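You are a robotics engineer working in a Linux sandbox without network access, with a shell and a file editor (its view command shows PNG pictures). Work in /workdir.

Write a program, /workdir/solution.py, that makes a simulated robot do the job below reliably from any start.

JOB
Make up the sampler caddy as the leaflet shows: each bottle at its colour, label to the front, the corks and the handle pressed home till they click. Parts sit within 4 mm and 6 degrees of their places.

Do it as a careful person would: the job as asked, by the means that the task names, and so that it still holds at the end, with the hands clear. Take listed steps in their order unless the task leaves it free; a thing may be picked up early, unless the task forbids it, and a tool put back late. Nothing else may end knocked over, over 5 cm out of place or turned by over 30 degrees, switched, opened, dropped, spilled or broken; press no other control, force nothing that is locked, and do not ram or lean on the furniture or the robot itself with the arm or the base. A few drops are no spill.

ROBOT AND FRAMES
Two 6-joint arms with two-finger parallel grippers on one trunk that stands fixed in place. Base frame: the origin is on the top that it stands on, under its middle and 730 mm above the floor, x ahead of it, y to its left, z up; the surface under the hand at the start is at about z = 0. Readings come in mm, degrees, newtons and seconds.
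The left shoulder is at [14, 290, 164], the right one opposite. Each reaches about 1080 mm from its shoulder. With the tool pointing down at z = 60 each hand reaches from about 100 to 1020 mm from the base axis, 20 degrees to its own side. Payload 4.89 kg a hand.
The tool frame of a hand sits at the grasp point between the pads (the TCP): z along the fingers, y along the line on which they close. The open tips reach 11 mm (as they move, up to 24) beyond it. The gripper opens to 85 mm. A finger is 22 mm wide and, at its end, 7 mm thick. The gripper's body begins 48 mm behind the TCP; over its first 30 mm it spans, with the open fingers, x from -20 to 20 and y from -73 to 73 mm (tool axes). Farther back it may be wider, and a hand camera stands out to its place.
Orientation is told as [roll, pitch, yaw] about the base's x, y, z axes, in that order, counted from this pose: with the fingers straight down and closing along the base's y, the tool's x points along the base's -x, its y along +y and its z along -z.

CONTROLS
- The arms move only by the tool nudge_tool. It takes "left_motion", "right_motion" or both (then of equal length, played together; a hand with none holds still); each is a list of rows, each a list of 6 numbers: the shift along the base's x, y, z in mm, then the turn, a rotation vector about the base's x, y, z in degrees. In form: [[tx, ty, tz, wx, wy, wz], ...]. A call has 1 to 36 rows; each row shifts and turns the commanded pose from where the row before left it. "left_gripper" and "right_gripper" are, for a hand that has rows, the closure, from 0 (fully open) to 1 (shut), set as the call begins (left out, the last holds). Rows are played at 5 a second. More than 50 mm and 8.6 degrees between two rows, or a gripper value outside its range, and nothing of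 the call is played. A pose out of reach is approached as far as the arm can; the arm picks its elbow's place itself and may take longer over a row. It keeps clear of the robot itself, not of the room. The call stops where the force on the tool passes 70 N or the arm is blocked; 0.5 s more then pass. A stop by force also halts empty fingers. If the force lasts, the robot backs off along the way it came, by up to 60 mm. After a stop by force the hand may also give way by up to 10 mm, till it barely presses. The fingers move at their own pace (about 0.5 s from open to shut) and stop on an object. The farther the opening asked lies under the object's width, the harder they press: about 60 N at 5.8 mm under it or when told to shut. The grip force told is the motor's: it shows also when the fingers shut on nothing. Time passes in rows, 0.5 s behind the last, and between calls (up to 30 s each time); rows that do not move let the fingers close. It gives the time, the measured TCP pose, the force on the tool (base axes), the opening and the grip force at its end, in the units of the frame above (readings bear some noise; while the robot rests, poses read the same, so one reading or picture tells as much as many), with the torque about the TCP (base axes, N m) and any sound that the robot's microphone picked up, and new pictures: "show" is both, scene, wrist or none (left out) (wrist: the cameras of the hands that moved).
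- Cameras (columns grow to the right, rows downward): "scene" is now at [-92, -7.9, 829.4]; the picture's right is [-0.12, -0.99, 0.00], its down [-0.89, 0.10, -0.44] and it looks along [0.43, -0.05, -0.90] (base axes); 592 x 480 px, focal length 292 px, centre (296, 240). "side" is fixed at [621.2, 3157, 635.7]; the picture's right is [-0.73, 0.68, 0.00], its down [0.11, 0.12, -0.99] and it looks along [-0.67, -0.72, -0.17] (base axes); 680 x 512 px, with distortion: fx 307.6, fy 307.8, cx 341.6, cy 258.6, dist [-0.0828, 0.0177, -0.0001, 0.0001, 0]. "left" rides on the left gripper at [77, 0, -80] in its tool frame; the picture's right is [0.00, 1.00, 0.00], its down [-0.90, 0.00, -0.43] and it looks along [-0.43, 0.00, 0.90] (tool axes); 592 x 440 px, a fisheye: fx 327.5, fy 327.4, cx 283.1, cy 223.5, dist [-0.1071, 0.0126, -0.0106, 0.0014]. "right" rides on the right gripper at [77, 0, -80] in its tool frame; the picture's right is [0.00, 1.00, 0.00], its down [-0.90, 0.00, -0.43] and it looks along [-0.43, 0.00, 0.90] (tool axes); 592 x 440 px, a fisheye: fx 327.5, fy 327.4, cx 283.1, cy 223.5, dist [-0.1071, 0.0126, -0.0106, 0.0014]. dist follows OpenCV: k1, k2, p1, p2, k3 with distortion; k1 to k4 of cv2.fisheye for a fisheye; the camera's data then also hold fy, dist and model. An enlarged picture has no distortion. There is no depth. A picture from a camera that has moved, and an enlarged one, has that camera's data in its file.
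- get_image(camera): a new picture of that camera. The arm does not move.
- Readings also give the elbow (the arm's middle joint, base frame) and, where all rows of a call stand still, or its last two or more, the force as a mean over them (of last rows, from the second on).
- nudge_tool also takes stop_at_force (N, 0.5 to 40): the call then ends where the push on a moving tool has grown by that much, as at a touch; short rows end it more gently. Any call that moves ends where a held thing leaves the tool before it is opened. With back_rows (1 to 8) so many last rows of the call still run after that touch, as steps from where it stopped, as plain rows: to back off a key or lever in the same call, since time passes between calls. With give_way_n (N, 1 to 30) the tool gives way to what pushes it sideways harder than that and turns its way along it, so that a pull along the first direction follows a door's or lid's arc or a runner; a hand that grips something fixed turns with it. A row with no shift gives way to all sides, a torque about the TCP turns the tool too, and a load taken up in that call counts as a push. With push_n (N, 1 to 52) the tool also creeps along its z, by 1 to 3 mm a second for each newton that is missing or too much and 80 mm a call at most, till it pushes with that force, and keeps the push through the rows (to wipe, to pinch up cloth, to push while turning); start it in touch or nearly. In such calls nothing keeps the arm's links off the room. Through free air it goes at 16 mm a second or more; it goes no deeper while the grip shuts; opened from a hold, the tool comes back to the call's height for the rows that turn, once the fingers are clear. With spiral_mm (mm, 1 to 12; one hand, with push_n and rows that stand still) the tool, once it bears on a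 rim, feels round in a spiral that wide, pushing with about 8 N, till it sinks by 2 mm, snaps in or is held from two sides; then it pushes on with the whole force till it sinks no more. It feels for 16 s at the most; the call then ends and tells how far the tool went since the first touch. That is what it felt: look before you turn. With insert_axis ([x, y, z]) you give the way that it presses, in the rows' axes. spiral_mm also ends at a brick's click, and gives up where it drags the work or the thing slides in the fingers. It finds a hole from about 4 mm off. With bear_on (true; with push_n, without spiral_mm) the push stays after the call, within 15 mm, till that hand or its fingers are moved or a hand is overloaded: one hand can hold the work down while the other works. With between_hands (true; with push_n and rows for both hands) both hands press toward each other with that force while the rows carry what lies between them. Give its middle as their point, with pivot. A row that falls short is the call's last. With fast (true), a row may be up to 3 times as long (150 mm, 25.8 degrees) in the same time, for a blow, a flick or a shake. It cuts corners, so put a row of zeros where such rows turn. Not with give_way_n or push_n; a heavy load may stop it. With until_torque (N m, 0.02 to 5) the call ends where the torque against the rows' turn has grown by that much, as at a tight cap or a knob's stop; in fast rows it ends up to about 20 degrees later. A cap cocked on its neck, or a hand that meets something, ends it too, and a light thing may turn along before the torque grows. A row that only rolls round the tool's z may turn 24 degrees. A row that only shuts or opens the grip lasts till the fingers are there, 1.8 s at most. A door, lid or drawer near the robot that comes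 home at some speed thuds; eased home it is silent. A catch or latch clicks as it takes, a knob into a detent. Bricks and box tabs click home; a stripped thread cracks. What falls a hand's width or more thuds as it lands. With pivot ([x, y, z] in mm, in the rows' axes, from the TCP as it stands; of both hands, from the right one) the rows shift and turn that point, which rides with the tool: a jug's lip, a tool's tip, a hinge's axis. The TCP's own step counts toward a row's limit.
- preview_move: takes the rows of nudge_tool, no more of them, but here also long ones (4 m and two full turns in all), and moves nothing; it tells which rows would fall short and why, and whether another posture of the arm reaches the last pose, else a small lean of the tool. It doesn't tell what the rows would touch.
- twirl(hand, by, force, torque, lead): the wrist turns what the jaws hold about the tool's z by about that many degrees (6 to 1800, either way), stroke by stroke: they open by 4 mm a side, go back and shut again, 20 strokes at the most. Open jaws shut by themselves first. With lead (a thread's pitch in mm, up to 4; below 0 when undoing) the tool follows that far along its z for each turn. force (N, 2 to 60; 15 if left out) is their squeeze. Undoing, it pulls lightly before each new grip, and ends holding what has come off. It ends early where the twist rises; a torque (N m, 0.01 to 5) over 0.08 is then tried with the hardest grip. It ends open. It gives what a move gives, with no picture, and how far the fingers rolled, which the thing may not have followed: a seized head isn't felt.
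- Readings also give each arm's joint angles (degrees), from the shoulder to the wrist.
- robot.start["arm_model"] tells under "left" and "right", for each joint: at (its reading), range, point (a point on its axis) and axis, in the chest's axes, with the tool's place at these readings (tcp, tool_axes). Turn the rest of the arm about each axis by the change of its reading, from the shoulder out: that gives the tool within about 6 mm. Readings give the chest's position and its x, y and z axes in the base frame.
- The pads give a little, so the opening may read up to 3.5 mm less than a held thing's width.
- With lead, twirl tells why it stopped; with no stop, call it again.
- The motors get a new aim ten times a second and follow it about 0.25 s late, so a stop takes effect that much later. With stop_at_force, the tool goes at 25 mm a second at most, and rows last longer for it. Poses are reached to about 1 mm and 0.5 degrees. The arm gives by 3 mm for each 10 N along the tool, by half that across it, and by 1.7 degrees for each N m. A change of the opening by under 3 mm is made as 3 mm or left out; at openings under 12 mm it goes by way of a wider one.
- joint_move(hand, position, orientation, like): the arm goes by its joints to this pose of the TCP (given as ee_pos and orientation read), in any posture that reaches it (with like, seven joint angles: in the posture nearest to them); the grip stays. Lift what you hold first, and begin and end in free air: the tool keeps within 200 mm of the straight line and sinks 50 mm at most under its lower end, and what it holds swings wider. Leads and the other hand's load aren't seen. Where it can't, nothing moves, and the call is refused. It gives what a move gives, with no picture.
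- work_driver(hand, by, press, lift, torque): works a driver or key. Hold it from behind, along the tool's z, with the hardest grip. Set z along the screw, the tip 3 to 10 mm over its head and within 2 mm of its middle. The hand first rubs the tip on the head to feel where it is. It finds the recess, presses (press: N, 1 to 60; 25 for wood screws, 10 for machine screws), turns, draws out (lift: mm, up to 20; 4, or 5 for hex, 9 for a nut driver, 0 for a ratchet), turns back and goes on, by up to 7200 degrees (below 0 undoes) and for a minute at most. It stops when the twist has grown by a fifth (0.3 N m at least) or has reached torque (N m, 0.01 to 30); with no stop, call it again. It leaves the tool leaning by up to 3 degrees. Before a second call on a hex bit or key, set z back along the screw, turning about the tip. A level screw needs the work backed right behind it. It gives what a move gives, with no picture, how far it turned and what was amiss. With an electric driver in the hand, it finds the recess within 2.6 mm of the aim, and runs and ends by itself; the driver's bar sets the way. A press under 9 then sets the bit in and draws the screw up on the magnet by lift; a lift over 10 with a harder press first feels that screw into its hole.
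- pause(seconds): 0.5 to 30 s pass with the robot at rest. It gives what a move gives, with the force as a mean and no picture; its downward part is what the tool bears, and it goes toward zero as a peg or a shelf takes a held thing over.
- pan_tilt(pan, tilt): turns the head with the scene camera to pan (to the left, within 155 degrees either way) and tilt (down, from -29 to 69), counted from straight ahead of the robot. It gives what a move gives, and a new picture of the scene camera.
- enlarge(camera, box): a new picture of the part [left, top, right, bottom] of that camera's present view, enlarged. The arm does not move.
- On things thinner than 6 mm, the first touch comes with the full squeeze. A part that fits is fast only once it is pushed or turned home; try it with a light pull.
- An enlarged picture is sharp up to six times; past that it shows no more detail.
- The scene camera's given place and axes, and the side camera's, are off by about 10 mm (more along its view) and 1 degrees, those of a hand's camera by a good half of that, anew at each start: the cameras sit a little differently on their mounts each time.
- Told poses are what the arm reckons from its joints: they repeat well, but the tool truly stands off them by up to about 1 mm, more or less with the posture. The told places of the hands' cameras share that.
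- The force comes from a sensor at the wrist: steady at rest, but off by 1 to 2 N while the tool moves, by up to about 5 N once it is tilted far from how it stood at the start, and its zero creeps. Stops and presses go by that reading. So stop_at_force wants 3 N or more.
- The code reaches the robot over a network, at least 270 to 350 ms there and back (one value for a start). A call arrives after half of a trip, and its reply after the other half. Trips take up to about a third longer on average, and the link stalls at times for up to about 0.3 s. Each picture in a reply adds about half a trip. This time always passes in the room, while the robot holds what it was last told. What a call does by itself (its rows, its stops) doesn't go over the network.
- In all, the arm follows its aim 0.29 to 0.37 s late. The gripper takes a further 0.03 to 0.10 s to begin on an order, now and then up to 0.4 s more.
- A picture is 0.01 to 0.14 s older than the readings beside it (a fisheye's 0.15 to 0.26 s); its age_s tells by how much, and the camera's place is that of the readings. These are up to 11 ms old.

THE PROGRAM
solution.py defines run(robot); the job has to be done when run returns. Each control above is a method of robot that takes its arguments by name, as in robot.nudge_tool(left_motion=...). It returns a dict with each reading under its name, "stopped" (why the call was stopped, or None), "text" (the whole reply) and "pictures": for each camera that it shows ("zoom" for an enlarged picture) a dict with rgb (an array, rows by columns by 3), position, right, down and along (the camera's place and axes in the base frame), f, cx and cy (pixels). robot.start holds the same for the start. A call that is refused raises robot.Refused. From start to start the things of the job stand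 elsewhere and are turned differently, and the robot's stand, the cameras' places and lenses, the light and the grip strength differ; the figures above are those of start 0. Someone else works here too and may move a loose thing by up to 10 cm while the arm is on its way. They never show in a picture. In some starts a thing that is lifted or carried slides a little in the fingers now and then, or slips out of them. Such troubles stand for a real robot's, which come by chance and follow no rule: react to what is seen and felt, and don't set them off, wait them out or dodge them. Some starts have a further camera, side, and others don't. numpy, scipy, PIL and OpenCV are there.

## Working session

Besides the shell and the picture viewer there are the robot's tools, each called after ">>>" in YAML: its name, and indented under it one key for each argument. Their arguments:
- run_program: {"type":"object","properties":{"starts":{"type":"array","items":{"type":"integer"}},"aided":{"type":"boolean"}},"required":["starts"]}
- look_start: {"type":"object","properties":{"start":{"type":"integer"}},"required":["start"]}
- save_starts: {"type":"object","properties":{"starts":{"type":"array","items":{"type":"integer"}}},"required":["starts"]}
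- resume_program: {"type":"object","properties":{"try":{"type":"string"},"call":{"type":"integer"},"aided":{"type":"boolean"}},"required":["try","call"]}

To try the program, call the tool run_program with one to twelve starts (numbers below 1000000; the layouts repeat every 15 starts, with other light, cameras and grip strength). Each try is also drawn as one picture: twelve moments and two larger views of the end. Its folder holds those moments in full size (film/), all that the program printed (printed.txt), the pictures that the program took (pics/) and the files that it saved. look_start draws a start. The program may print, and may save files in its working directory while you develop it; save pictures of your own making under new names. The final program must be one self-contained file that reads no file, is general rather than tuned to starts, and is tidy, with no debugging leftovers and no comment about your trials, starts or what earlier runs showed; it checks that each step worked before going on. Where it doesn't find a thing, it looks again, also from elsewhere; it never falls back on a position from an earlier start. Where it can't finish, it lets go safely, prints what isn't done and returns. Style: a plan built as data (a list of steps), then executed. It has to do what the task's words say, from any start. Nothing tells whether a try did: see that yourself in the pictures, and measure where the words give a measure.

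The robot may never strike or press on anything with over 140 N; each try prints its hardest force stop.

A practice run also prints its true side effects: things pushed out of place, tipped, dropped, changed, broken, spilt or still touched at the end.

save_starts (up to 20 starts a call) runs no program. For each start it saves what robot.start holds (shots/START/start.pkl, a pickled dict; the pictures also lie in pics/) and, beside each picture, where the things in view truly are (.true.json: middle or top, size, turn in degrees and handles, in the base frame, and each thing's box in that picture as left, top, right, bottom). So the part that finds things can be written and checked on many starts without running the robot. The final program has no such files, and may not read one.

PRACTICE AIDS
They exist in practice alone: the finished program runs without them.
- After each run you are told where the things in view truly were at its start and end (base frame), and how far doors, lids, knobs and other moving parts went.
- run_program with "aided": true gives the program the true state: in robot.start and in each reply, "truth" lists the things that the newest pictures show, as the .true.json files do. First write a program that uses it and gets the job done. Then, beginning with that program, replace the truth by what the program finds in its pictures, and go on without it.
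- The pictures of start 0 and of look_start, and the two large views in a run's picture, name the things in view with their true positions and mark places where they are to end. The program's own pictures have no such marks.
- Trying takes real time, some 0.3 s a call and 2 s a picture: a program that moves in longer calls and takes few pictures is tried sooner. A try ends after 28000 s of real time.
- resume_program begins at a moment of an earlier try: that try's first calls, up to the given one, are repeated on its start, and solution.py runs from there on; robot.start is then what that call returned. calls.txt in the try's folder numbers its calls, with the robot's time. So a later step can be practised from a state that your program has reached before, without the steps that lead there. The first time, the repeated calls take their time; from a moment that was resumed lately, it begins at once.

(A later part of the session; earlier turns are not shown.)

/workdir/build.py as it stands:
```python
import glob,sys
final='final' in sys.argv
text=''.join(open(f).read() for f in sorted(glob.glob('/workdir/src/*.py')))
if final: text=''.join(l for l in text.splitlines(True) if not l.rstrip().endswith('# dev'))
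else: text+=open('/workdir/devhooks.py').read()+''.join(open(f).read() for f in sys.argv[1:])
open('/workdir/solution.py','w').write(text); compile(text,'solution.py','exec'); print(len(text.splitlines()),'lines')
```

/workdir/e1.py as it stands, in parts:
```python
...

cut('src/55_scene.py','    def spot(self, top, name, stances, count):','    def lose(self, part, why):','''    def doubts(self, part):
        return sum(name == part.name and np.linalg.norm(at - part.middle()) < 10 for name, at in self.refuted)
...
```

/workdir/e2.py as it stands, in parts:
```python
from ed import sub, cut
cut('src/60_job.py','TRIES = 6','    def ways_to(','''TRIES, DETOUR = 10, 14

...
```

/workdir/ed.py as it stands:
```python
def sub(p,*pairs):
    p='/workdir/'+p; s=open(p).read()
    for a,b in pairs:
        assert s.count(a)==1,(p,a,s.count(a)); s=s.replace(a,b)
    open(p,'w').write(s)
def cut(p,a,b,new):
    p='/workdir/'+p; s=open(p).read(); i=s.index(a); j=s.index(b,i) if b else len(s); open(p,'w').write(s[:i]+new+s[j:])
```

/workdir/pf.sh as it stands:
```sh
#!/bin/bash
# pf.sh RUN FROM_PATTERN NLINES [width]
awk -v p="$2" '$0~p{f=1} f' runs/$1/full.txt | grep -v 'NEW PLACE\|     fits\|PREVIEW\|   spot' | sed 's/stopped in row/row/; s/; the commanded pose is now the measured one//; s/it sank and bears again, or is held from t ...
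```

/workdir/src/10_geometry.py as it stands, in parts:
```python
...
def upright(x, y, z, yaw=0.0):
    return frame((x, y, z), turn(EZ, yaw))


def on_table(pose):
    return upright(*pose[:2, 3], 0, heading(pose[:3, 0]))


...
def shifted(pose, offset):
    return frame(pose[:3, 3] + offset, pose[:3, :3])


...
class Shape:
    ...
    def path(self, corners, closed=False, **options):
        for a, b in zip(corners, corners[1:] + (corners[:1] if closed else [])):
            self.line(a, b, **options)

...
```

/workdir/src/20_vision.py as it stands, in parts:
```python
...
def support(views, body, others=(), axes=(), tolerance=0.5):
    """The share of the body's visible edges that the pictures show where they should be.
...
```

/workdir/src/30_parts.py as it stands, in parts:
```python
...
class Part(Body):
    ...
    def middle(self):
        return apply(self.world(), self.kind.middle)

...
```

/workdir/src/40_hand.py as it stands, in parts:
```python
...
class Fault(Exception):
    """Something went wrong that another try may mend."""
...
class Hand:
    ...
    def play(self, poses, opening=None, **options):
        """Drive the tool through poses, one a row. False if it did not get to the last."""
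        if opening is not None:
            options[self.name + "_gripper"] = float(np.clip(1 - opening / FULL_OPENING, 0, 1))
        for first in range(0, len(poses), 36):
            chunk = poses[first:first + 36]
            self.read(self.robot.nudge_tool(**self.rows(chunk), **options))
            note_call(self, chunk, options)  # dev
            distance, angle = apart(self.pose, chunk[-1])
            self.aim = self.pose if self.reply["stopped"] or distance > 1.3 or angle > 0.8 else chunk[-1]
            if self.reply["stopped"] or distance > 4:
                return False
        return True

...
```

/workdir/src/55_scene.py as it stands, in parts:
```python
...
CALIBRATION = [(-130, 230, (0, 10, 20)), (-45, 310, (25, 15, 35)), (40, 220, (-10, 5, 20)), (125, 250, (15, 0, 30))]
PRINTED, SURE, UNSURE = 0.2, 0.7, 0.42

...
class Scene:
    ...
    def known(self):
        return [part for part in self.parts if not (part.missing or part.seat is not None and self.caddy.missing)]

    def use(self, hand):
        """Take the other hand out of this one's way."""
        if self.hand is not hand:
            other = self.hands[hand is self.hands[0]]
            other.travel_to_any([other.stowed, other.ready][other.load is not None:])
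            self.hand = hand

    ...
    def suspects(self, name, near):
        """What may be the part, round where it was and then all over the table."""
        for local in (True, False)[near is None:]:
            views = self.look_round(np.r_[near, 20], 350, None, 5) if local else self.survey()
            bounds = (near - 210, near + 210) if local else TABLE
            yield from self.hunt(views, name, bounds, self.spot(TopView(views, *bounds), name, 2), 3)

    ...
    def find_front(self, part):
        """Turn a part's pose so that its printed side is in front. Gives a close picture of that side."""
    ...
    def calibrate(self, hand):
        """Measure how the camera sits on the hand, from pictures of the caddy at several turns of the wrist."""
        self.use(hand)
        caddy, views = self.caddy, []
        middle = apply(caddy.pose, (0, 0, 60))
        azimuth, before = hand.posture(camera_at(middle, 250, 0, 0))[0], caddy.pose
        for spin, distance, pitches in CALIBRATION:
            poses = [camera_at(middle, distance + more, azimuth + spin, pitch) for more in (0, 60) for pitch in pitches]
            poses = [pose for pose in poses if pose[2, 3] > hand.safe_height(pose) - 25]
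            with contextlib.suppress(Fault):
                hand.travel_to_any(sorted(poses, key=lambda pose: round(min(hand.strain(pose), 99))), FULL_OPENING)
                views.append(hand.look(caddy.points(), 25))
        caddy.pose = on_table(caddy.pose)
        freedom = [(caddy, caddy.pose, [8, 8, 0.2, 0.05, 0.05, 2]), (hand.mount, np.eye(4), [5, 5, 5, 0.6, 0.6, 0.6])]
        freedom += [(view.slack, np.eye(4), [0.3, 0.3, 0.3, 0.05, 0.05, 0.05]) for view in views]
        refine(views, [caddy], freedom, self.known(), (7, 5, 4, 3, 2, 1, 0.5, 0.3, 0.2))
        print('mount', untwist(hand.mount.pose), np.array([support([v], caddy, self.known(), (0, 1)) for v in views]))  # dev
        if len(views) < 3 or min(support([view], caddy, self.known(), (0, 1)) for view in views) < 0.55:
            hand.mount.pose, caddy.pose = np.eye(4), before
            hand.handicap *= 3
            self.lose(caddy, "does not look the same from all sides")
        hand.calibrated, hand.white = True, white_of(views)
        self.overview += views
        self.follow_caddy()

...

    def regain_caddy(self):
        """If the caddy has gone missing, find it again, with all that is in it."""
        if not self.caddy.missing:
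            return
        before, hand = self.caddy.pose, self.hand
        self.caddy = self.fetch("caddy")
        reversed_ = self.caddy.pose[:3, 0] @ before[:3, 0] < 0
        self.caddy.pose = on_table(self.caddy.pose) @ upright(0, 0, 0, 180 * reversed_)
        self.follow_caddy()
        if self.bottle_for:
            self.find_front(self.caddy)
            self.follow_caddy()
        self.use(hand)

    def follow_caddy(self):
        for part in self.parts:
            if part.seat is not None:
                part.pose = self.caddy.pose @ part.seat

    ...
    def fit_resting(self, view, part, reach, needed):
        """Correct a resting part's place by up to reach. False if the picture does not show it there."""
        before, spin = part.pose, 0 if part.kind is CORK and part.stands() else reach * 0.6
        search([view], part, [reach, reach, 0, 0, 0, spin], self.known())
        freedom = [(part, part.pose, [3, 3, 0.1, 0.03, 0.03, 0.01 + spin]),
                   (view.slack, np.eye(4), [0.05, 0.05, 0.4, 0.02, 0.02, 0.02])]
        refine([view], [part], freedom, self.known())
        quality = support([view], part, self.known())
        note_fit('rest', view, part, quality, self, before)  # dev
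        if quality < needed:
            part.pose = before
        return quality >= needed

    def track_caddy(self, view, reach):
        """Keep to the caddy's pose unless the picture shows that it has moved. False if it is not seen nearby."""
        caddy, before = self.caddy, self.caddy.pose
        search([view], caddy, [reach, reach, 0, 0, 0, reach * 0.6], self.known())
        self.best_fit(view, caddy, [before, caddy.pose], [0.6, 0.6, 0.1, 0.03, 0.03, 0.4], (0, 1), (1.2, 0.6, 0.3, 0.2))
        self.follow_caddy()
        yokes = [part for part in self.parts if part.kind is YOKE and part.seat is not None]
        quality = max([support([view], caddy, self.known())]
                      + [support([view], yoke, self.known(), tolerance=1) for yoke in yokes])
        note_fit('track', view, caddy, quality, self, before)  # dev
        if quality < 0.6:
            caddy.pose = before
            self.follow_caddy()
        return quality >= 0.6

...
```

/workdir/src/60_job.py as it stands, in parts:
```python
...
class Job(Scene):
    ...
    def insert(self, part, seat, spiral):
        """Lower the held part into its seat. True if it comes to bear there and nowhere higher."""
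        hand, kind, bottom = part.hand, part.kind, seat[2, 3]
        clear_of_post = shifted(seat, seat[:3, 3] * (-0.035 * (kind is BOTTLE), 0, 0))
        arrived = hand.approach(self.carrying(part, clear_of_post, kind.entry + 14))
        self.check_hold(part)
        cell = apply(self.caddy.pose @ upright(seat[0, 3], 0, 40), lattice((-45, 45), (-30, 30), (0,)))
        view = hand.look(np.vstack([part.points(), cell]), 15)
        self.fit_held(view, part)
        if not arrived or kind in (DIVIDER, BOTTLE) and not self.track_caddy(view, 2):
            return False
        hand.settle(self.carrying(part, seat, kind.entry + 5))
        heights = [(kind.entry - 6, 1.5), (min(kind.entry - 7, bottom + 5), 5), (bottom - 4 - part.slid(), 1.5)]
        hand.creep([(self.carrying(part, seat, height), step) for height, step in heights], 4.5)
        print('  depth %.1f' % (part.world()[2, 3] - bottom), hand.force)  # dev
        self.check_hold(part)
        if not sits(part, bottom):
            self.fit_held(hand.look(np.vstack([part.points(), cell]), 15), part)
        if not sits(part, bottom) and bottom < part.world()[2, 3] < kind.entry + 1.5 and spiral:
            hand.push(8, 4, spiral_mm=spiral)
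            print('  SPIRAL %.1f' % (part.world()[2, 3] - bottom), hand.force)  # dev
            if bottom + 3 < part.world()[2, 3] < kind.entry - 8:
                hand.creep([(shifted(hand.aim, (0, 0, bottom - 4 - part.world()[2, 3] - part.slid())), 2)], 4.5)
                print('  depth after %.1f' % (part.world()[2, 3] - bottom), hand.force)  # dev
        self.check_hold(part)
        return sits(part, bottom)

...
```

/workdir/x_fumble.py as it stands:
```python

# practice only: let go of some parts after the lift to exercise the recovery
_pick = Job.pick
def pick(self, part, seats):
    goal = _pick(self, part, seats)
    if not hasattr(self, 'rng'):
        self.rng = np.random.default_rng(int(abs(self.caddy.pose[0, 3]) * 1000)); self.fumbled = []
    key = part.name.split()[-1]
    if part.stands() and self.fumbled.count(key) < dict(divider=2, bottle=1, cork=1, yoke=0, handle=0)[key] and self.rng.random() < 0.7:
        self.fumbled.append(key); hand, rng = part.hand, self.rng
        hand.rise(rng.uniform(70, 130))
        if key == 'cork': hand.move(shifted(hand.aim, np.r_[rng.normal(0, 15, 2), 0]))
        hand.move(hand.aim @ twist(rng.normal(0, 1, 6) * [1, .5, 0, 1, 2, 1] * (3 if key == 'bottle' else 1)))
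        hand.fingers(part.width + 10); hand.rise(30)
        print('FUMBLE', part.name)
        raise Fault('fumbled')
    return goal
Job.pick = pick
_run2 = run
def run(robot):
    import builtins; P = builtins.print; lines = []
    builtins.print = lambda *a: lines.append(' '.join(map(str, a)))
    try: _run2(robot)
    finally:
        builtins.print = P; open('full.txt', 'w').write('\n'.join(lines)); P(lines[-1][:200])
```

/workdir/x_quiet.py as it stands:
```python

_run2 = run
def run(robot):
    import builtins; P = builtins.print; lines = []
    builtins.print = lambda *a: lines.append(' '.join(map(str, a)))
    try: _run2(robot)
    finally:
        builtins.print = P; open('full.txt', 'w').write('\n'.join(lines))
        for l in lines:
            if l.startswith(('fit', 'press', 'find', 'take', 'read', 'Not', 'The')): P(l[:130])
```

View /workdir/tmp/a.png

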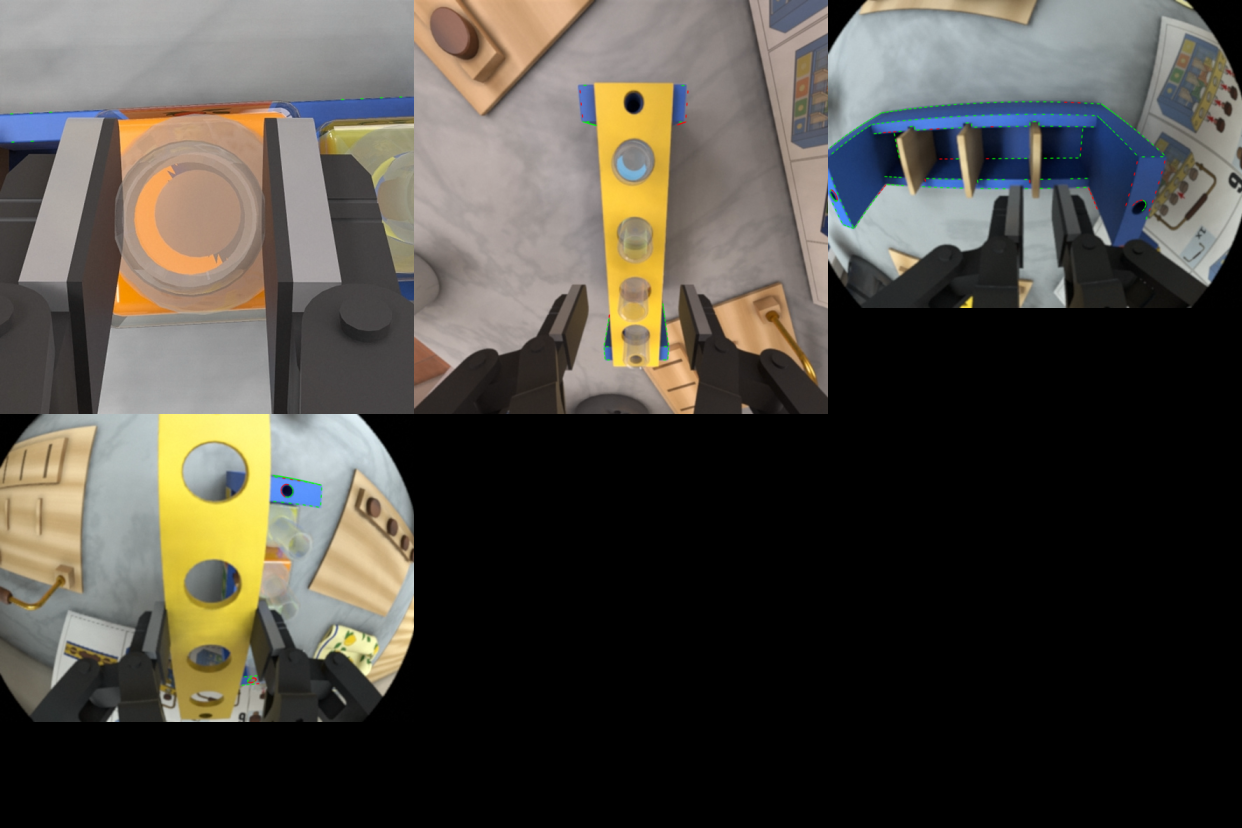

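```bash
cd /workdir && cat > /tmp/p3.py <<'EOF'
import sys; sys.path.insert(0,'/workdir')
from ed import *
cut('src/55_scene.py','    def regain_caddy(self):','    def follow_caddy(self):','''    def regain_caddy(self):
        """If the caddy has gone missing, find it again, with all that is in it."""
        caddy, before, hand = self.caddy, self.caddy.pose, self.hand
        for suspect in self.suspects("caddy", caddy.middle()[:2]) if caddy.missing else ():
            caddy.pose = on_table(suspect.pose) @ upright(0, 0, 0, 180 * (suspect.pose[:3, 0] @ before[:3, 0] < 0))
            caddy.missing = False
            self.follow_caddy()
            with contextlib.suppress(Fault):
                self.find_front(caddy)
                break
            caddy.pose, caddy.missing = before, True
        if caddy.missing:
            raise Fault("the caddy cannot be found")
        self.follow_caddy()
        self.use(hand)

''')
sub('src/55_scene.py',
('''        quality = support([view], part, self.known())
''','''        quality = support([view], part, self.known(), () if part.sunk else (0, 1), 0.8)
'''),
('def track_caddy(self, view, reach):','def track_caddy(self, view, reach, axes=(0, 1)):'),
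('''        quality = max([support([view], caddy, self.known())]
                      + [support([view], yoke, self.known(), tolerance=1) for yoke in yokes])
''','''        quality = max([support([view], caddy, self.known(), axes, 0.8)]
                      + [support([view], yoke, self.known(), axes, 1.5) for yoke in yokes])
'''),
('''        if quality < 0.6:
''','''        if quality < SEEN:
'''),('return quality >= 0.6','return quality >= SEEN'),
('PRINTED, SURE, UNSURE = 0.2, 0.7, 0.42','PRINTED, SURE, SEEN, UNSURE = 0.2, 0.7, 0.55, 0.42'),
('(0, 1)) for view in views) < 0.55:','(0, 1)) for view in views) < SEEN:'))
sub('src/60_job.py',('self.track_caddy(view, 2):','self.track_caddy(view, 2, ()):'))
sub('src/40_hand.py',('''if self.reply["stopped"] or distance > 4:''','''if self.reply["stopped"] or distance > 8:'''))
EOF
python3 /tmp/p3.py && python3 build.py x_quiet.py; for r in runs/016_*; do echo == $r; grep -h "SLIDE\|SPIRAL\|set down\|choose.*right\|depth after" $r/full.txt | sed 's/.*held \([a-z]*\).*vs truth/\1 vt/; s/  */ /g' | cut -c1-110 | head -14; done
```

```text
1929 lines
== runs/016_start16
lemon vt [-0.11 -0.26 1.47] yaw 2.0 tilt 0 SLIDE [-0.44 -0.28 -1.85]
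cork vt [-0.38 -0.26 1.53] yaw 74.7 tilt 0 SLIDE [ 0.32 0.16 -2.02]
== runs/016_start18
 SPIRAL -0.6 [3.4 1.6 5.9]
== runs/016_start23
divider vt [0.24 1.18 0.36] yaw -0.6 tilt 0 SLIDE [-0.41 -0.87 -2. ]
divider vt [-0.17 0.63 -0.54] yaw -0.3 tilt 1 SLIDE [ 0.18 -0.61 -3.95]
divider vt [-0.27 0.17 -0.41] yaw -0.4 tilt 1 SLIDE [ 0.18 -0.21 -4.05]
melon vt [ 0.16 1.01 12.24] yaw -0.4 tilt 0 SLIDE [ -0.06 -0.63 -12.22]
melon vt [-0.14 1.23 13.12] yaw -1.1 tilt 0 SLIDE [ 0.01 -0.85 -13.23]
yoke vt [-0.01 0.08 -0.39] yaw 0.9 tilt 0 SLIDE [ 0.19 -0.42 -5.01]
yoke vt [ 0.01 0.33 -0.42] yaw 0.8 tilt 0 SLIDE [-0.01 -0.62 -4.71]
cork vt [-0.71 0.53 1.76] yaw 75.5 tilt 1 SLIDE [ 0.17 -0.46 -3.99]
cork vt [-0.03 -0.24 0.82] yaw 75.5 tilt 0 SLIDE [-0.32 0.27 -3.39]
== runs/016_start29
== runs/016_start57
cork vt [0.49 0.56 0.71] yaw 40.6 tilt 2 SLIDE [ 1.93 -0.86 -0.23]
== runs/016_start58
== runs/016_start62
 SPIRAL -0.2 [ 2.5 -4.2 6.3]
 set down handle [ 394.39 -396.04 8.54] [np.float64(0.0)]
== runs/016_start64
 SPIRAL -1.1 [4. 2.4 7.1]
== runs/016_start66
lemon vt [-1.48 -0.2 0.42] yaw 0.3 tilt 0 SLIDE [ 1.82 0.79 -0.37]
choose melon bottle 9.27 right 21.0 lean 15 15 [303.19 -72.58 8.37]
== runs/016_start67
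```

```bash
cd /workdir && python3 - <<'EOF'
from ed import *
sub('x_fumble.py',('''    return goal
''','''    if self.rng.random() < 0.1 and self.fumbled.count('caddy') < 2:
        self.fumbled.append('caddy'); a = self.rng.uniform(0, 6.3); d = self.rng.uniform(25, 80)
        self.caddy.pose = shifted(self.caddy.pose, (d * np.cos(a), d * np.sin(a), 0)) @ upright(0, 0, 0, self.rng.normal(0, 3)); self.follow_caddy()
        print('FUMBLE caddy estimate', d)
    return goal
'''))
EOF
python3 build.py x_fumble.py
```

```text
1948 lines
```

>>> run_program:
  starts: [46,48,49,51,53,56]
  aided: true

```text
start 46: the program ran to its end; ended at 2522 s after 884 calls; force stops 0; side effects: none; picture: runs/017_start46/film.png
truly, at the start (base frame, mm): sampler caddy middle [375.0, -27.0, 56.0], turned -50.0 degrees; caddy divider middle [290.0, -236.0, 37.0], turned -87.0 degrees; caddy divider middle [293.0, -296.0, 37.0], turned -87.0 degrees; caddy divider middle [296.0, -356.0, 37.0], turned -87.0 degrees; lemon sampler bottle middle [344.0, 241.0, 76.0], turned -92.0 degrees; melon sampler bottle middle [366.0, 391.0, 76.0], turned -15.0 degrees; pistachio sampler bottle middle [339.0, 170.0, 76.0], turned -88.0 degrees; aniseed sampler bottle middle [349.0, 312.0, 76.0], turned -96.0 degrees; neck yoke middle [375.0, -292.0, 19.0], turned -87.0 degrees; wood topped cork middle [239.0, 249.0, 23.0], turned -94.0 degrees; wood topped cork middle [248.0, 385.0, 23.0], turned -94.0 degrees; wood topped cork middle [235.0, 181.0, 23.0], turned -94.0 degrees; wood topped cork middle [244.0, 317.0, 23.0], turned -94.0 degrees; caddy handle middle [457.0, -288.0, 61.0], turned -87.0 degrees; sampler leaflet middle [616.0, -32.0, 133.0], turned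 -88.0 degrees; lemon print tea towel middle [554.0, 402.0, 18.0], its own corners [[645.0, 426.0, 1.0], [511.0, 511.0, 1.0], [503.0, 259.0, 1.0], [694.0, 397.0, 1.0]], 31% lying open
truly, at the end (base frame, mm): sampler caddy middle [375.0, -27.0, 56.0], turned -50.0 degrees; caddy divider middle [282.0, -244.0, 37.0], turned -86.0 degrees; caddy divider middle [215.0, -339.0, 3.0], turned 151.0 degrees; caddy divider middle [290.0, -364.0, 37.0], turned -86.0 degrees; lemon sampler bottle middle [344.0, 241.0, 76.0], turned -92.0 degrees; melon sampler bottle middle [366.0, 391.0, 76.0], turned -15.0 degrees; pistachio sampler bottle middle [339.0, 170.0, 76.0], turned -88.0 degrees; aniseed sampler bottle middle [349.0, 312.0, 76.0], turned -96.0 degrees; neck yoke middle [369.0, -295.0, 19.0], turned -86.0 degrees; wood topped cork middle [239.0, 249.0, 23.0], turned -94.0 degrees; wood topped cork middle [248.0, 385.0, 23.0], turned -94.0 degrees; wood topped cork middle [235.0, 181.0, 23.0], turned -94.0 degrees; wood topped cork middle [244.0, 317.0, 23.0], turned -94.0 degrees; caddy handle middle [449.0, -289.0, 61.0], turned -86.0 degrees
Not done: fit the divider at -47 mm; fit the divider at 0 mm; fit the divider at 47 mm; fit the bottle at -71 mm; fit the bottle at -24 mm; fit the bottle at 24 mm; fit the bottle at 71 mm; fit the yo

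start 48: the program ran to its end; ended at 3795 s after 1444 calls; force stops 0; side effects: none; picture: runs/017_start48/film.png
truly, at the start (base frame, mm): sampler caddy middle [360.0, -32.0, 56.0], turned -95.0 degrees; caddy divider middle [311.0, -291.0, 37.0], turned -76.0 degrees; caddy divider middle [326.0, -349.0, 37.0], turned -76.0 degrees; caddy divider middle [341.0, -407.0, 37.0], turned -76.0 degrees; lemon sampler bottle middle [276.0, 207.0, 76.0], turned -80.0 degrees; melon sampler bottle middle [257.0, 349.0, 76.0], turned -88.0 degrees; pistachio sampler bottle middle [285.0, 136.0, 76.0], turned -76.0 degrees; aniseed sampler bottle middle [266.0, 278.0, 76.0], turned -84.0 degrees; neck yoke middle [406.0, -328.0, 19.0], turned -76.0 degrees; wood topped cork middle [172.0, 195.0, 23.0], turned -82.0 degrees; wood topped cork middle [153.0, 330.0, 23.0], turned -82.0 degrees; wood topped cork middle [181.0, 128.0, 23.0], turned -82.0 degrees; wood topped cork middle [162.0, 262.0, 23.0], turned -82.0 degrees; caddy handle middle [486.0, -308.0, 61.0], turned -76.0 degrees; sampler leaflet middle [594.0, -43.0, 133.0], turned -74.0 degrees; lemon print tea towel middle [445.0, 387.0, 18.0], its own corners [[529.0, 428.0, 1.0], [381.0, 486.0, 1.0], [423.0, 237.0, 1.0], [583.0, 409.0, 1.0]], 31% lying open
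truly, at the end (base frame, mm): sampler caddy middle [358.0, -32.0, 56.0], turned -94.0 degrees; lemon sampler bottle middle [363.0, 37.0, 76.0], turned -94.0 degrees; melon sampler bottle middle [359.0, -9.0, 76.0], turned -93.0 degrees; pistachio sampler bottle middle [358.0, -56.0, 76.0], turned -94.0 degrees; aniseed sampler bottle middle [355.0, -102.0, 76.0], turned -93.0 degrees; neck yoke middle [358.0, -32.0, 115.0], turned -93.0 degrees; wood topped cork middle [359.0, -9.0, 143.0], turned -87.0 degrees; wood topped cork middle [355.0, -102.0, 143.0], turned -106.0 degrees; wood topped cork middle [363.0, 37.0, 143.0], turned -64.0 degrees; wood topped cork middle [358.0, -56.0, 143.0], turned -100.0 degrees; caddy handle middle [358.0, -32.0, 151.0], turned -94.0 degrees
The caddy is made up.

start 49: the program ran to its end; ended at 3757 s after 1385 calls; force stops 0; side effects: none; picture: runs/017_start49/film.png
truly, at the start (base frame, mm): sampler caddy middle [331.0, -24.0, 56.0], turned -136.0 degrees; caddy divider middle [252.0, -255.0, 37.0], turned -95.0 degrees; caddy divider middle [247.0, -315.0, 37.0], turned -95.0 degrees; caddy divider middle [241.0, -374.0, 37.0], turned -95.0 degrees; lemon sampler bottle middle [373.0, 233.0, 76.0], turned -95.0 degrees; melon sampler bottle middle [390.0, 375.0, 76.0], turned -103.0 degrees; pistachio sampler bottle middle [365.0, 162.0, 76.0], turned -91.0 degrees; aniseed sampler bottle middle [381.0, 304.0, 76.0], turned -99.0 degrees; neck yoke middle [329.0, -322.0, 19.0], turned -95.0 degrees; wood topped cork middle [269.0, 247.0, 23.0], turned -97.0 degrees; wood topped cork middle [285.0, 382.0, 23.0], turned -97.0 degrees; wood topped cork middle [261.0, 179.0, 23.0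], turned -97.0 degrees; wood topped cork middle [277.0, 314.0, 23.0], turned -97.0 degrees; caddy handle middle [411.0, -329.0, 61.0], turned -95.0 degrees; lemon print tea towel middle [604.0, 340.0, 18.0], its own corners [[697.0, 351.0, 1.0], [576.0, 454.0, 1.0], [533.0, 205.0, 1.0], [741.0, 315.0, 1.0]], 31% lying open; sampler leaflet middle [604.0, -60.0, 133.0], turned -96.0 degrees
truly, at the end (base frame, mm): sampler caddy middle [345.0, -10.0, 56.0], turned -140.0 degrees; caddy divider middle [393.0, 42.0, 52.0], turned -10.0 degrees; caddy divider middle [380.0, 21.0, 37.0], turned 40.0 degrees; caddy divider middle [345.0, -10.0, 37.0], turned -140.0 degrees; lemon sampler bottle middle [373.0, 233.0, 76.0], turned -95.0 degrees; melon sampler bottle middle [390.0, 375.0, 76.0], turned -103.0 degrees; pistachio sampler bottle middle [364.0, 162.0, 76.0], turned -92.0 degrees; aniseed sampler bottle middle [381.0, 304.0, 76.0], turned -99.0 degrees; neck yoke middle [315.0, -326.0, 19.0], turned -96.0 degrees; wood topped cork middle [269.0, 247.0, 23.0], turned -97.0 degrees; wood topped cork middle [285.0, 382.0, 23.0], turned -97.0 degrees; wood topped cork middle [261.0, 179.0, 23.0], turned -97.0 degrees; wood topped cork middle [277.0, 314.0, 23.0], turned -97.0 degrees; caddy handle middle [407.0, -330.0, 61.0], turned -95.0 degrees
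Not done: fit the divider at 47 mm; fit the bottle at -71 mm; fit the bottle at -24 mm; fit the bottle at 24 mm; fit the bottle at 71 mm; fit the yoke at 0 mm; fit the cork at -71 mm; press the cork a

start 51: the program ran to its end; ended at 1866 s after 725 calls; force stops 0; side effects: none; picture: runs/017_start51/film.png
truly, at the start (base frame, mm): sampler caddy middle [287.0, -57.0, 56.0], turned 135.0 degrees; caddy divider middle [237.0, -312.0, 37.0], turned -75.0 degrees; caddy divider middle [252.0, -370.0, 37.0], turned -75.0 degrees; caddy divider middle [267.0, -428.0, 37.0], turned -75.0 degrees; lemon sampler bottle middle [191.0, 169.0, 76.0], turned -73.0 degrees; melon sampler bottle middle [169.0, 322.0, 76.0], turned 106.0 degrees; pistachio sampler bottle middle [224.0, 110.0, 76.0], turned -73.0 degrees; aniseed sampler bottle middle [172.0, 238.0, 76.0], turned -77.0 degrees; neck yoke middle [332.0, -349.0, 19.0], turned -75.0 degrees; wood topped cork middle [89.0, 144.0, 23.0], turned -75.0 degrees; wood topped cork middle [106.0, 78.0, 23.0], turned -75.0 degrees; wood topped cork middle [71.0, 210.0, 23.0], turned -75.0 degrees; caddy handle middle [412.0, -329.0, 61.0], turned -75.0 degrees; sampler leaflet middle [513.0, -60.0, 133.0], turned -71.0 degrees; lemon print tea towel middle [364.0, 353.0, 18.0], its own corners [[448.0, 395.0, 1.0], [299.0, 451.0, 1.0], [344.0, 202.0, 1.0], [502.0, 377.0, 1.0]], 31% lying open; yoke board middle [325.0, -351.0, 14.0], turned -75.0 degrees
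truly, at the end (base frame, mm): sampler caddy middle [287.0, -57.0, 56.0], turned 135.0 degrees; caddy divider middle [237.0, -312.0, 37.0], turned -75.0 degrees; caddy divider middle [265.0, -362.0, 23.0], turned 149.0 degrees; caddy divider middle [267.0, -428.0, 37.0], turned -75.0 degrees; lemon sampler bottle middle [191.0, 169.0, 76.0], turned -73.0 degrees; melon sampler bottle middle [168.0, 323.0, 76.0], turned 104.0 degrees; pistachio sampler bottle middle [224.0, 110.0, 76.0], turned -73.0 degrees; aniseed sampler bottle middle [172.0, 238.0, 76.0], turned -77.0 degrees; neck yoke middle [332.0, -349.0, 19.0], turned -75.0 degrees; wood topped cork middle [89.0, 144.0, 23.0], turned -75.0 degrees; wood topped cork middle [54.0, 276.0, 23.0], turned -75.0 degrees; wood topped cork middle [106.0, 78.0, 23.0], turned -75.0 degrees; wood topped cork middle [71.0, 210.0, 23.0], turned -75.0 degrees; caddy handle middle [412.0, -329.0, 61.0], turned -75.0 degrees
Not done: fit the divider at -47 mm; fit the divider at 0 mm; fit the divider at 47 mm; fit the bottle at -71 mm; fit the bottle at -24 mm; fit the bottle at 24 mm; fit the bottle at 71 mm; fit the yo

start 53: the program ran to its end; ended at 1476 s after 582 calls; force stops 0; side effects: none; picture: runs/017_start53/film.png
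truly, at the start (base frame, mm): sampler caddy middle [284.0, -93.0, 56.0], turned 167.0 degrees; caddy divider middle [234.0, -311.0, 37.0], turned -77.0 degrees; caddy divider middle [247.0, -370.0, 37.0], turned -77.0 degrees; caddy divider middle [260.0, -428.0, 37.0], turned -77.0 degrees; lemon sampler bottle middle [215.0, 162.0, 76.0], turned -80.0 degrees; melon sampler bottle middle [195.0, 304.0, 76.0], turned -88.0 degrees; pistachio sampler bottle middle [225.0, 92.0, 76.0], turned -76.0 degrees; aniseed sampler bottle middle [185.0, 233.0, 76.0], turned -56.0 degrees; neck yoke middle [328.0, -351.0, 19.0], turned -77.0 degrees; wood topped cork middle [111.0, 150.0, 23.0], turned -82.0 degrees; wood topped cork middle [92.0, 284.0, 23.0], turned -82.0 degrees; wood topped cork middle [120.0, 82.0, 23.0], turned -82.0 degrees; wood topped cork middle [101.0, 217.0, 23.0], turned -82.0 degrees; caddy handle middle [408.0, -333.0, 61.0], turned -77.0 degrees; sampler leaflet middle [518.0, -42.0, 133.0], turned -75.0 degrees; lemon print tea towel middle [377.0, 357.0, 18.0], its own corners [[462.0, 397.0, 1.0], [314.0, 456.0, 1.0], [353.0, 206.0, 1.0], [515.0, 377.0, 1.0]], 31% lying open
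truly, at the end (base frame, mm): sampler caddy middle [283.0, -93.0, 56.0], turned 167.0 degrees; lemon sampler bottle middle [353.0, -110.0, 76.0], turned 167.0 degrees; melon sampler bottle middle [307.0, -99.0, 76.0], turned 167.0 degrees; pistachio sampler bottle middle [261.0, -88.0, 76.0], turned 167.0 degrees; aniseed sampler bottle middle [216.0, -77.0, 76.0], turned 167.0 degrees; neck yoke middle [283.0, -93.0, 115.0], turned -13.0 degrees; wood topped cork middle [353.0, -110.0, 143.0], turned -71.0 degrees; wood topped cork middle [216.0, -77.0, 143.0], turned -20.0 degrees; wood topped cork middle [261.0, -88.0, 143.0], turned -28.0 degrees; wood topped cork middle [307.0, -99.0, 143.0], turned -16.0 degrees; caddy handle middle [283.0, -93.0, 151.0], turned -13.0 degrees
The caddy is made up.

start 56: the program ran to its end; ended at 1885 s after 759 calls; force stops 0; side effects: none; picture: runs/017_start56/film.png
truly, at the start (base frame, mm): sampler caddy middle [353.0, -17.0, 56.0], turned -85.0 degrees; caddy divider middle [286.0, -234.0, 37.0], turned -82.0 degrees; caddy divider middle [294.0, -293.0, 37.0], turned -82.0 degrees; caddy divider middle [302.0, -353.0, 37.0], turned -82.0 degrees; lemon sampler bottle middle [310.0, 268.0, 76.0], turned -8.0 degrees; melon sampler bottle middle [307.0, 411.0, 76.0], turned -89.0 degrees; pistachio sampler bottle middle [315.0, 196.0, 76.0], turned 0.0 degrees; aniseed sampler bottle middle [316.0, 340.0, 76.0], turned -85.0 degrees; neck yoke middle [376.0, -282.0, 19.0], turned -82.0 degrees; wood topped cork middle [220.0, 258.0, 23.0], turned -83.0 degrees; wood topped cork middle [203.0, 393.0, 23.0], turned -83.0 degrees; wood topped cork middle [228.0, 190.0, 23.0], turned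 -83.0 degrees; wood topped cork middle [212.0, 325.0, 23.0], turned -83.0 degrees; caddy handle middle [457.0, -271.0, 61.0], turned -82.0 degrees; lemon print tea towel middle [503.0, 406.0, 18.0], its own corners [[592.0, 436.0, 1.0], [452.0, 511.0, 1.0], [463.0, 259.0, 1.0], [643.0, 411.0, 1.0]], 31% lying open; sampler leaflet middle [565.0, 46.0, 133.0], turned -84.0 degrees
truly, at the end (base frame, mm): sampler caddy middle [354.0, -17.0, 56.0], turned -84.0 degrees; caddy divider middle [349.0, 30.0, 37.0], turned 96.0 degrees; lemon sampler bottle middle [348.0, 53.0, 76.0], turned -84.0 degrees; melon sampler bottle middle [351.0, 5.0, 76.0], turned -84.0 degrees; pistachio sampler bottle middle [357.0, -41.0, 76.0], turned -85.0 degrees; aniseed sampler bottle middle [361.0, -88.0, 76.0], turned -84.0 degrees; neck yoke middle [354.0, -17.0, 115.0], turned -85.0 degrees; wood topped cork middle [351.0, 5.0, 143.0], turned -116.0 degrees; wood topped cork middle [348.0, 53.0, 143.0], turned -140.0 degrees; wood topped cork middle [361.0, -88.0, 143.0], turned -115.0 degrees; wood topped cork middle [357.0, -41.0, 143.0], turned -131.0 degrees; caddy handle middle [354.0, -17.0, 151.0], turned -84.0 degrees
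The caddy is made up.
```

```bash
cd /workdir && python3 build.py x_quiet.py; ./pf.sh 017_start46 FUMBLE 90 140
```

```text
1929 lines
FUMBLE divider
fit the divider at -47 mm: fumbled
 [183] v20 inspect divider q=0.73 [ 216.58 -305.97 3.52] vt [-0.41 2.05 0.6 ] yaw 29.1 tilt 90
choose divider 15.84 left 48.0 lean 35 55 [200. 80. 58.]
 [205] v21 rest divider q=1.00 [ 216.63 -304.49 3.45] moved [-1.22 0.85 -0.06 -0. -0. 0.11] vt [-0.31 3.53 0.53] yaw 28.9 tilt 90
fit the divider at -47 mm: the divider was missed by the fingers
 [292] v29 inspect divider q=0.36 [ 234.41 -370.46 35.11] vt [19.64 -2.53 34.11] yaw 26.5 tilt 90
 [313] v32 inspect divider q=0.48 [ 329.81 -266.09 23.23] vt [ 6.48 -33.85 -4.47] yaw 42.6 tilt 0
 [333] v35 inspect divider q=0.31 [ 308.91 -354.96 16. ] vt [ 5.52 28.96 -19.47] yaw -38.8 tilt 0
 [426] v45 inspect divider q=0.24 [292.36 587.88 27.51] vt [ 25.17 822.81 -6.23] yaw -2.2 tilt 0
 [451] v48 inspect divider q=0.24 [355.86 592.16 4.36] vt [ 60.82 816.59 -5.65] yaw -0.7 tilt 0
 [473] v51 inspect divider q=0.23 [196.26 586.86 -2.06] vt [-99.1 807.04 -14.14] yaw -0.5 tilt 0
choose divider 28.33 left 58.0 lean 38 35 [218. 40. 24.]
 [504] v52 rest divider q=0.51 [ 328.51 -263.64 23.23] moved [ 0.5 0.77 -0. -0. 0. 5.59] vt [ 5.58 -34.05 -4.47] yaw 48.2 tilt 0
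fit the divider at -47 mm: the divider was missed by the fingers
 [584] v60 inspect divider q=0.51 [ 274.86 -240.04 9.26] vt [ -5.73 -24.69 -23.45] yaw 16.3 tilt 7
 [604] v63 inspect divider q=0.32 [ 229.44 -298.45 19.17] vt [10.98 12.79 23.81] yaw 32.4 tilt 90
 [624] v66 inspect divider q=0.33 [ 215.77 -367.28 2.51] vt [ 5.39 -2.99 12.93] yaw -46.7 tilt 90
 [722] v76 inspect divider q=0.23 [171.81 583.94 0.88] vt [-105.95 813.55 -11.3 ] yaw -1.5 tilt 7
 [746] v79 inspect divider q=0.11 [168.74 580.49 6.89] vt [-131.4 810.28 -12.5 ] yaw 2.2 tilt 7
 [771] v82 inspect divider q=0.03 [457.94 567.1 34.15] vt [147.08 808.85 -1.06] yaw -3.4 tilt 7
choose divider 20.11 left 48.0 lean 17 65 [120. 40. 0.]
 [794] v83 rest divider q=0.64 [ 271.72 -241.44 9.26] moved [ 0.56 -2.24 0. -0. 0. 2.47] vt [ -7.64 -26. -23.45] yaw 18.8 tilt 7
fit the divider at -47 mm: the divider has something in the way
 [868] v91 inspect divider q=0.37 [ 247.14 -240.19 25.02] vt [-6.01 1.88 -9.73] yaw -6.9 tilt 7
 [887] v94 inspect divider q=0.30 [ 363.83 -235.85 19.65] vt [ 79.12 36.29 -10.88] yaw 40.1 tilt 7
 [908] v97 inspect divider q=0.47 [ 263.76 -368.09 39.66] vt [-25.92 24.52 7.34] yaw 89.5 tilt 6
 [1008] v107 inspect divider q=0.03 [465.98 564.66 32.43] vt [212.96 809.44 -3.89] yaw -0.7 tilt 7
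 [1028] v110 inspect divider q=0.16 [470.67 597.98 -0.29] vt [194.89 821.77 -17.44] yaw -9.8 tilt 7
 [1047] v113 inspect divider q=0.40 [494.11 575.9 68.71] vt [183.26 817.8 33.83] yaw -1.4 tilt 7
choose divider 15.24 right 5.0 lean 58 25 [343.8 10.51 8. ]
mount [ 5.97 -10.22 6.58 -0.47 0.32 -0.33] [0.88 0.84 0.86 0.95]
 [1109] v118 rest divider q=0.30 [ 262.43 -366.89 39.66] moved [-1.79 1.32 -0. 0. -0.01 1.06] vt [-27.78 25.73 7.34] yaw -89.5 tilt 6
fit the divider at -47 mm: the divider is not where it was
 [1196] v126 inspect divider q=0.44 [ 342.15 -272.87 20.74] vt [ 56.24 -11.56 6.67] yaw 89.8 tilt 7
 [1216] v129 inspect divider q=0.32 [ 277.62 -300.47 16.53] vt [-10.33 34.64 -19.19] yaw -2.6 tilt 6
 [1236] v132 inspect divider q=0.45 [ 248.72 -276.01 28.07] vt [ -5.4 -30.57 -1.07] yaw -32.1 tilt 7
 [1332] v142 inspect divider q=0.09 [488.32 595.76 6.27] vt [215.02 823.62 -8.27] yaw -2.6 tilt 7
 [1354] v145 inspect divider q=0.24 [150.66 585.46 27.1 ] vt [-160.3 828.1 -9.51] yaw -1.3 tilt 7
 [1376] v148 inspect divider q=0.42 [398.53 591.75 28.97] vt [ 87.62 834.14 -6.45] yaw -1.3 tilt 7
choose divider 25.39 left 58.0 lean 34 35 [142. 80. 24.]
 [1401] v149 rest divider q=0.48 [ 250.12 -279.62 28.07] moved [-2.91 -3.16 0. -0. 0. -0.91] vt [ -3.99 -34.63 -1.06] yaw -33.0 tilt 7
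fit the divider at -47 mm: the divider was missed by the fingers
 [1484] v157 inspect divider q=0.48 [ 260.23 -388.2 24.17] vt [ -1.74 -19.61 -6.96] yaw -0.2 tilt 6
 [1503] v160 inspect divider q=0.43 [ 246.95 -336.04 32.83] vt [18.42 -0.91 55.18] yaw 32.9 tilt 90
 [1522] v163 inspect divider q=0.37 [ 277.91 -295.71 18.69] vt [-10.66 39.53 -14.83] yaw 57.0 tilt 6
 [1623] v173 inspect divider q=0.01 [181.76 579.25 5.55] vt [-74.64 821.85 -17.9 ] yaw -1.4 tilt 7
 [1641] v176 inspect divider q=0.23 [165.48 584.91 -0.51] vt [-114.97 809.61 -15.92] yaw -1.8 tilt 7
 [1670] v179 inspect divider q=0.02 [218.9 551.41 34.5 ] vt [-90.4 788.67 4.6 ] yaw -5.4 tilt 7
choose divider 24.69 left 58.0 lean 12 25 [160. 40. 24.]
 [1698] v180 rest divider q=0.21 [ 264.52 -387.67 24.17] moved [-0.04 4.33 0. -0. -0. -0.43] vt [ 2.58 -19.28 -6.96] yaw -0.6 tilt 6
fit the divider at -47 mm: the divider is not where it was
 [1772] v188 inspect divider q=0.52 [ 319.49 -268.3 53.01] vt [ 41.04 -24.72 44.79] yaw -89.7 tilt 7
 [1792] v191 inspect divider q=0.52 [ 324.56 -373.81 41.57] vt [ 5.74 -11.91 6.94] yaw 2.5 tilt 6
 [1817] v194 inspect divider q=0.33 [ 325.86 -277.9 36.93] vt [42.6 -4.97 1.44] yaw -89.9 tilt 7
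 [1914] v204 inspect divider q=0.07 [503.38 543.53 38.81] vt [192.89 790.81 6.15] yaw -26.3 tilt 7
 [1938] v207 inspect divider q=0.29 [288.28 588.98 2.5 ] vt [ 10.12 818.1 -9.92] yaw -1.5 tilt 7
 [1961] v210 inspect divider q=0.01 [462.62 577.76 12.52] vt [151.65 820.55 -24.19] yaw -2.3 tilt 7
choose divider 24.3 left 58.0 lean 12 15 [160. 0. 24.]
 [1990] v211 rest divider q=0.42 [ 324.1 -375.49 41.57] moved [ 0.29 0.51 -0. -0. 0. -3.79] vt [ 5.19 -11.69 6.94] yaw -1.3 tilt 6
fit the divider at -47 mm: the divider is not where it was
 [2058] v219 inspect divider q=0.46 [ 241.64 -393.46 31.05] vt [-19.81 -27.71 -1.13] yaw 0.8 tilt 6
 [2078] v222 inspect divider q=0.47 [ 322.36 -331.98 31.46] vt [ 6.94 30.39 8.32] yaw -88.4 tilt 6
 [2097] v225 inspect divider q=0.29 [ 315.55 -268.82 31.96] vt [ 4.73 -26.27 -2.08] yaw 44.2 tilt 7
 [2190] v235 inspect divider q=0.25 [359.07 590.51 17.34] vt [ 52.25 832.9 -4.75] yaw -5.7 tilt 7
 [2209] v238 inspect divider q=0.36 [181.2 579.36 47.16] vt [-73.34 823.42 19.5 ] yaw -1.4 tilt 7
 [2230] v241 inspect divider q=0.33 [385.4 582.72 60.78] vt [ 77.52 822.8 36.27] yaw -1.3 tilt 7
choose divider 14.08 left 48.0 lean 36 25 [120. 40. 0.]
 [2252] v242 rest divider q=0.33 [ 318.93 -328.91 31.46] moved [ 3.11 -3.42 -0. -0. 0. -0.07] vt [ 3.51 33.49 8.32] yaw -88.5 tilt 6
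fit the divider at -47 mm: the divider is not where it was
 [2326] v250 inspect divider q=0.35 [ 360.96 -168.45 5.81] vt [ 81.25 49.91 -17.83] yaw -11.3 tilt 7
 [2346] v253 inspect divider q=0.28 [ 288.22 -197.61 3.7 ] vt [-22.63 43.73 -32.09] yaw 34.0 tilt 7
 [2367] v256 inspect divider q=0.42 [ 373.7 -407.18 20.64] vt [ 79.72 -28.69 8.45] yaw -0.0 tilt 6
 [2466] v266 inspect divider q=0.03 [219.02 572.67 15.66] vt [-87.9 809.61 -8.3 ] yaw -16.6 tilt 7
 [2485] v269 inspect divider q=0.22 [179.99 585.78 -0.28] vt [-100.74 810.43 -15.72] yaw -1.8 tilt 7
 [2510] v272 inspect divider q=0.01 [128.5 557.97 40.32] vt [-125.74 798.46 10.94] yaw 11.1 tilt 7
fit the divider at -47 mm: the divider cannot be found
Not done: fit the divider at -47 mm; fit the divider at 0 mm; fit the divider at 47 mm; fit the bottle at -71 mm; fit the bottle at -24 mm; 
```

```bash
cd /workdir && ./pf.sh 017_start51 FUMBLE 50 140
```

```text
FUMBLE divider
fit the divider at -47 mm: fumbled
 [192] v20 inspect divider q=0.53 [ 252.13 -385.11 22.28] vt [ 1.89 1.85 -0.15] yaw -76.5 tilt 90
 [212] v23 inspect divider q=0.62 [ 342.96 -288.82 19. ] vt [100.9 47. -2.26] yaw 89.8 tilt 0
 [232] v26 inspect divider q=0.46 [ 237.51 -414.47 7.19] vt [ -1.99 20.44 -23.75] yaw -82.5 tilt 0
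 [328] v36 inspect divider q=0.58 [252.35 526.24 22.41] vt [ 42.33 842.34 -4.79] yaw 0.1 tilt 0
 [351] v39 inspect divider q=0.54 [280.24 523.23 48.27] vt [ 35.38 823.89 36.78] yaw 0.1 tilt 0
 [376] v42 inspect divider q=0.59 [276.89 537.3 8.89] vt [ 37.04 840.38 -0.67] yaw 0.1 tilt 0
choose divider 4.2 left 5.0 lean 32 25 [321.28 -89.22 7.94]
 [395] v43 rest divider q=0.79 [ 340.67 -286.53 19. ] moved [-1.79 2.8 -0. 0. -0. 0.36] vt [98.45 49.25 -2.26] yaw -89.8 tilt 0
fit the divider at -47 mm: the divider was missed by the fingers
 [478] v51 inspect divider q=0.45 [ 298.34 -372.1 8.22] vt [ 8.77 3.78 -8.11] yaw -17.1 tilt 90
 [498] v54 inspect divider q=0.44 [ 263.63 -493.77 7.22] vt [ -4.09 -44.13 -10.48] yaw -1.6 tilt 0
 [517] v57 inspect divider q=0.60 [ 263.62 -437.53 52.43] vt [-6.76 5.03 40.28] yaw 0.1 tilt 0
 [611] v67 inspect divider q=0.35 [169.13 499. 12.47] vt [-39.81 811.22 -17.21] yaw 0.2 tilt 0
 [632] v70 inspect divider q=0.40 [109.03 143.44 18.69] vt [-124.16 432.17 -1.44] yaw -89.5 tilt 0
 [652] v73 inspect divider q=0.32 [203.82 507.21 13.98] vt [ -6.09 816.53 -13.01] yaw 0.2 tilt 0
choose divider 4.52 left 5.0 lean 31 5 [321.28 -89.22 7.94]
 [666] v74 rest divider q=0.61 [ 267.65 -435.4 52.43] moved [-1.02 4.04 0. 0. -0. 1.57] vt [-3.13 7.06 40.28] yaw 1.6 tilt 0
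fit the divider at -47 mm: the divider was missed by the fingers
 [743] v82 inspect divider q=0.65 [ 290.78 -371.61 15.07] vt [18.86 -0.58 18.74] yaw 9.0 tilt 90
 [762] v85 inspect divider q=0.38 [ 409.94 -269.47 38.9 ] vt [143.19 88.9 44.62] yaw 48.3 tilt 90
 [782] v88 inspect divider q=0.32 [ 240.8 -267.89 5.26] vt [-24.18 36.48 -31.68] yaw -0.6 tilt 0
 [871] v98 inspect divider q=0.49 [349.26 556.64 3.84] vt [119.91 849.85 -12.44] yaw 0.3 tilt 0
fit the divider at -47 mm: there is no way to look from two sides
 [937] v106 inspect divider q=0.54 [ 275.52 -426.55 14.54] vt [ 16.45 -26.43 -21.58] yaw 59.5 tilt 0
 [957] v109 inspect divider q=0.52 [ 256.92 -278.11 54.07] vt [-7.78 25.86 20.16] yaw 45.2 tilt 0
 [977] v112 inspect divider q=0.49 [ 251.05 -386.53 19.82] vt [-0.29 -3.77 11.78] yaw -86.9 tilt 90
 [1073] v122 inspect divider q=0.62 [291.4 537.02 21.48] vt [ 45.69 838.18 9.93] yaw 0.2 tilt 0
fit the divider at -47 mm: there is no way to look from two sides
 [1139] v130 inspect divider q=0.59 [ 352.41 -408.65 13.48] vt [ 92.37 -8.8 -23.18] yaw -87.0 tilt 0
 [1157] v133 inspect divider q=0.52 [ 279.91 -431.81 -1.01] vt [ 20.21 -31.62 -34.2 ] yaw 5.3 tilt 0
 [1178] v136 inspect divider q=0.55 [ 325.07 -219.7 30.41] vt [94.64 64.1 -4.92] yaw 88.1 tilt 0
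 [1272] v146 inspect divider q=0.39 [129.37 494.71 6.56] vt [-90.51 792.6 -11.77] yaw 0.3 tilt 0
 [1293] v149 inspect divider q=0.54 [120.95 71. 34.15] vt [-121.28 411.48 -1.22] yaw 84.9 tilt 0
 [1318] v152 inspect divider q=0.47 [ 290.2 -276.09 30.19] vt [81.36 41.74 -3.06] yaw -15.3 tilt 0
choose divider 25.91 right 48.0 lean 46 45 [120. -80. 58.]
mount [-6.51 1.03 -4.12 -0.57 -0.37 0.09] [0.91 0.93 0.94 0.9 ]
fit the divider at -47 mm: the divider has something in the way
 [1466] v164 inspect divider q=0.39 [ 280.53 -282.07 57.32] vt [36.35 27.42 48.31] yaw 89.6 tilt 0
 [1486] v167 inspect divider q=0.51 [ 251.07 -237.7 43.39] vt [18.92 45.87 9.34] yaw 85.7 tilt 0
 [1505] v170 inspect divider q=0.42 [ 203.62 -305.58 17.45] vt [ -6.68 16.05 -13.56] yaw -9.8 tilt 0
fit the divider at -47 mm: there is no way to look from two sides
 [1649] v185 inspect divider q=0.49 [ 197.29 -301.4 33.4 ] vt [-12.88 20.09 1.99] yaw -10.0 tilt 0
 [1670] v188 inspect divider q=0.60 [ 303.84 -226.06 8.26] vt [ 74.02 58.18 -24.38] yaw -53.3 tilt 0
 [1688] v191 inspect divider q=0.51 [ 331.44 -250.25 30.31] vt [93.36 54.59 21.39] yaw 89.9 tilt 0
 [1782] v201 inspect divider q=0.53 [281.34 528.6 37.88] vt [ 34.14 829.16 25.5 ] yaw 0.0 tilt 0
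 [1797] v204 inspect divider q=0.76 [406.57 565.95 12.82] vt [169.95 860.37 -1.11] yaw 0.3 tilt 0
fit the divider at -47 mm: the divider is out of reach
fit the divider at -47 mm: there is no way to look from two sides
```

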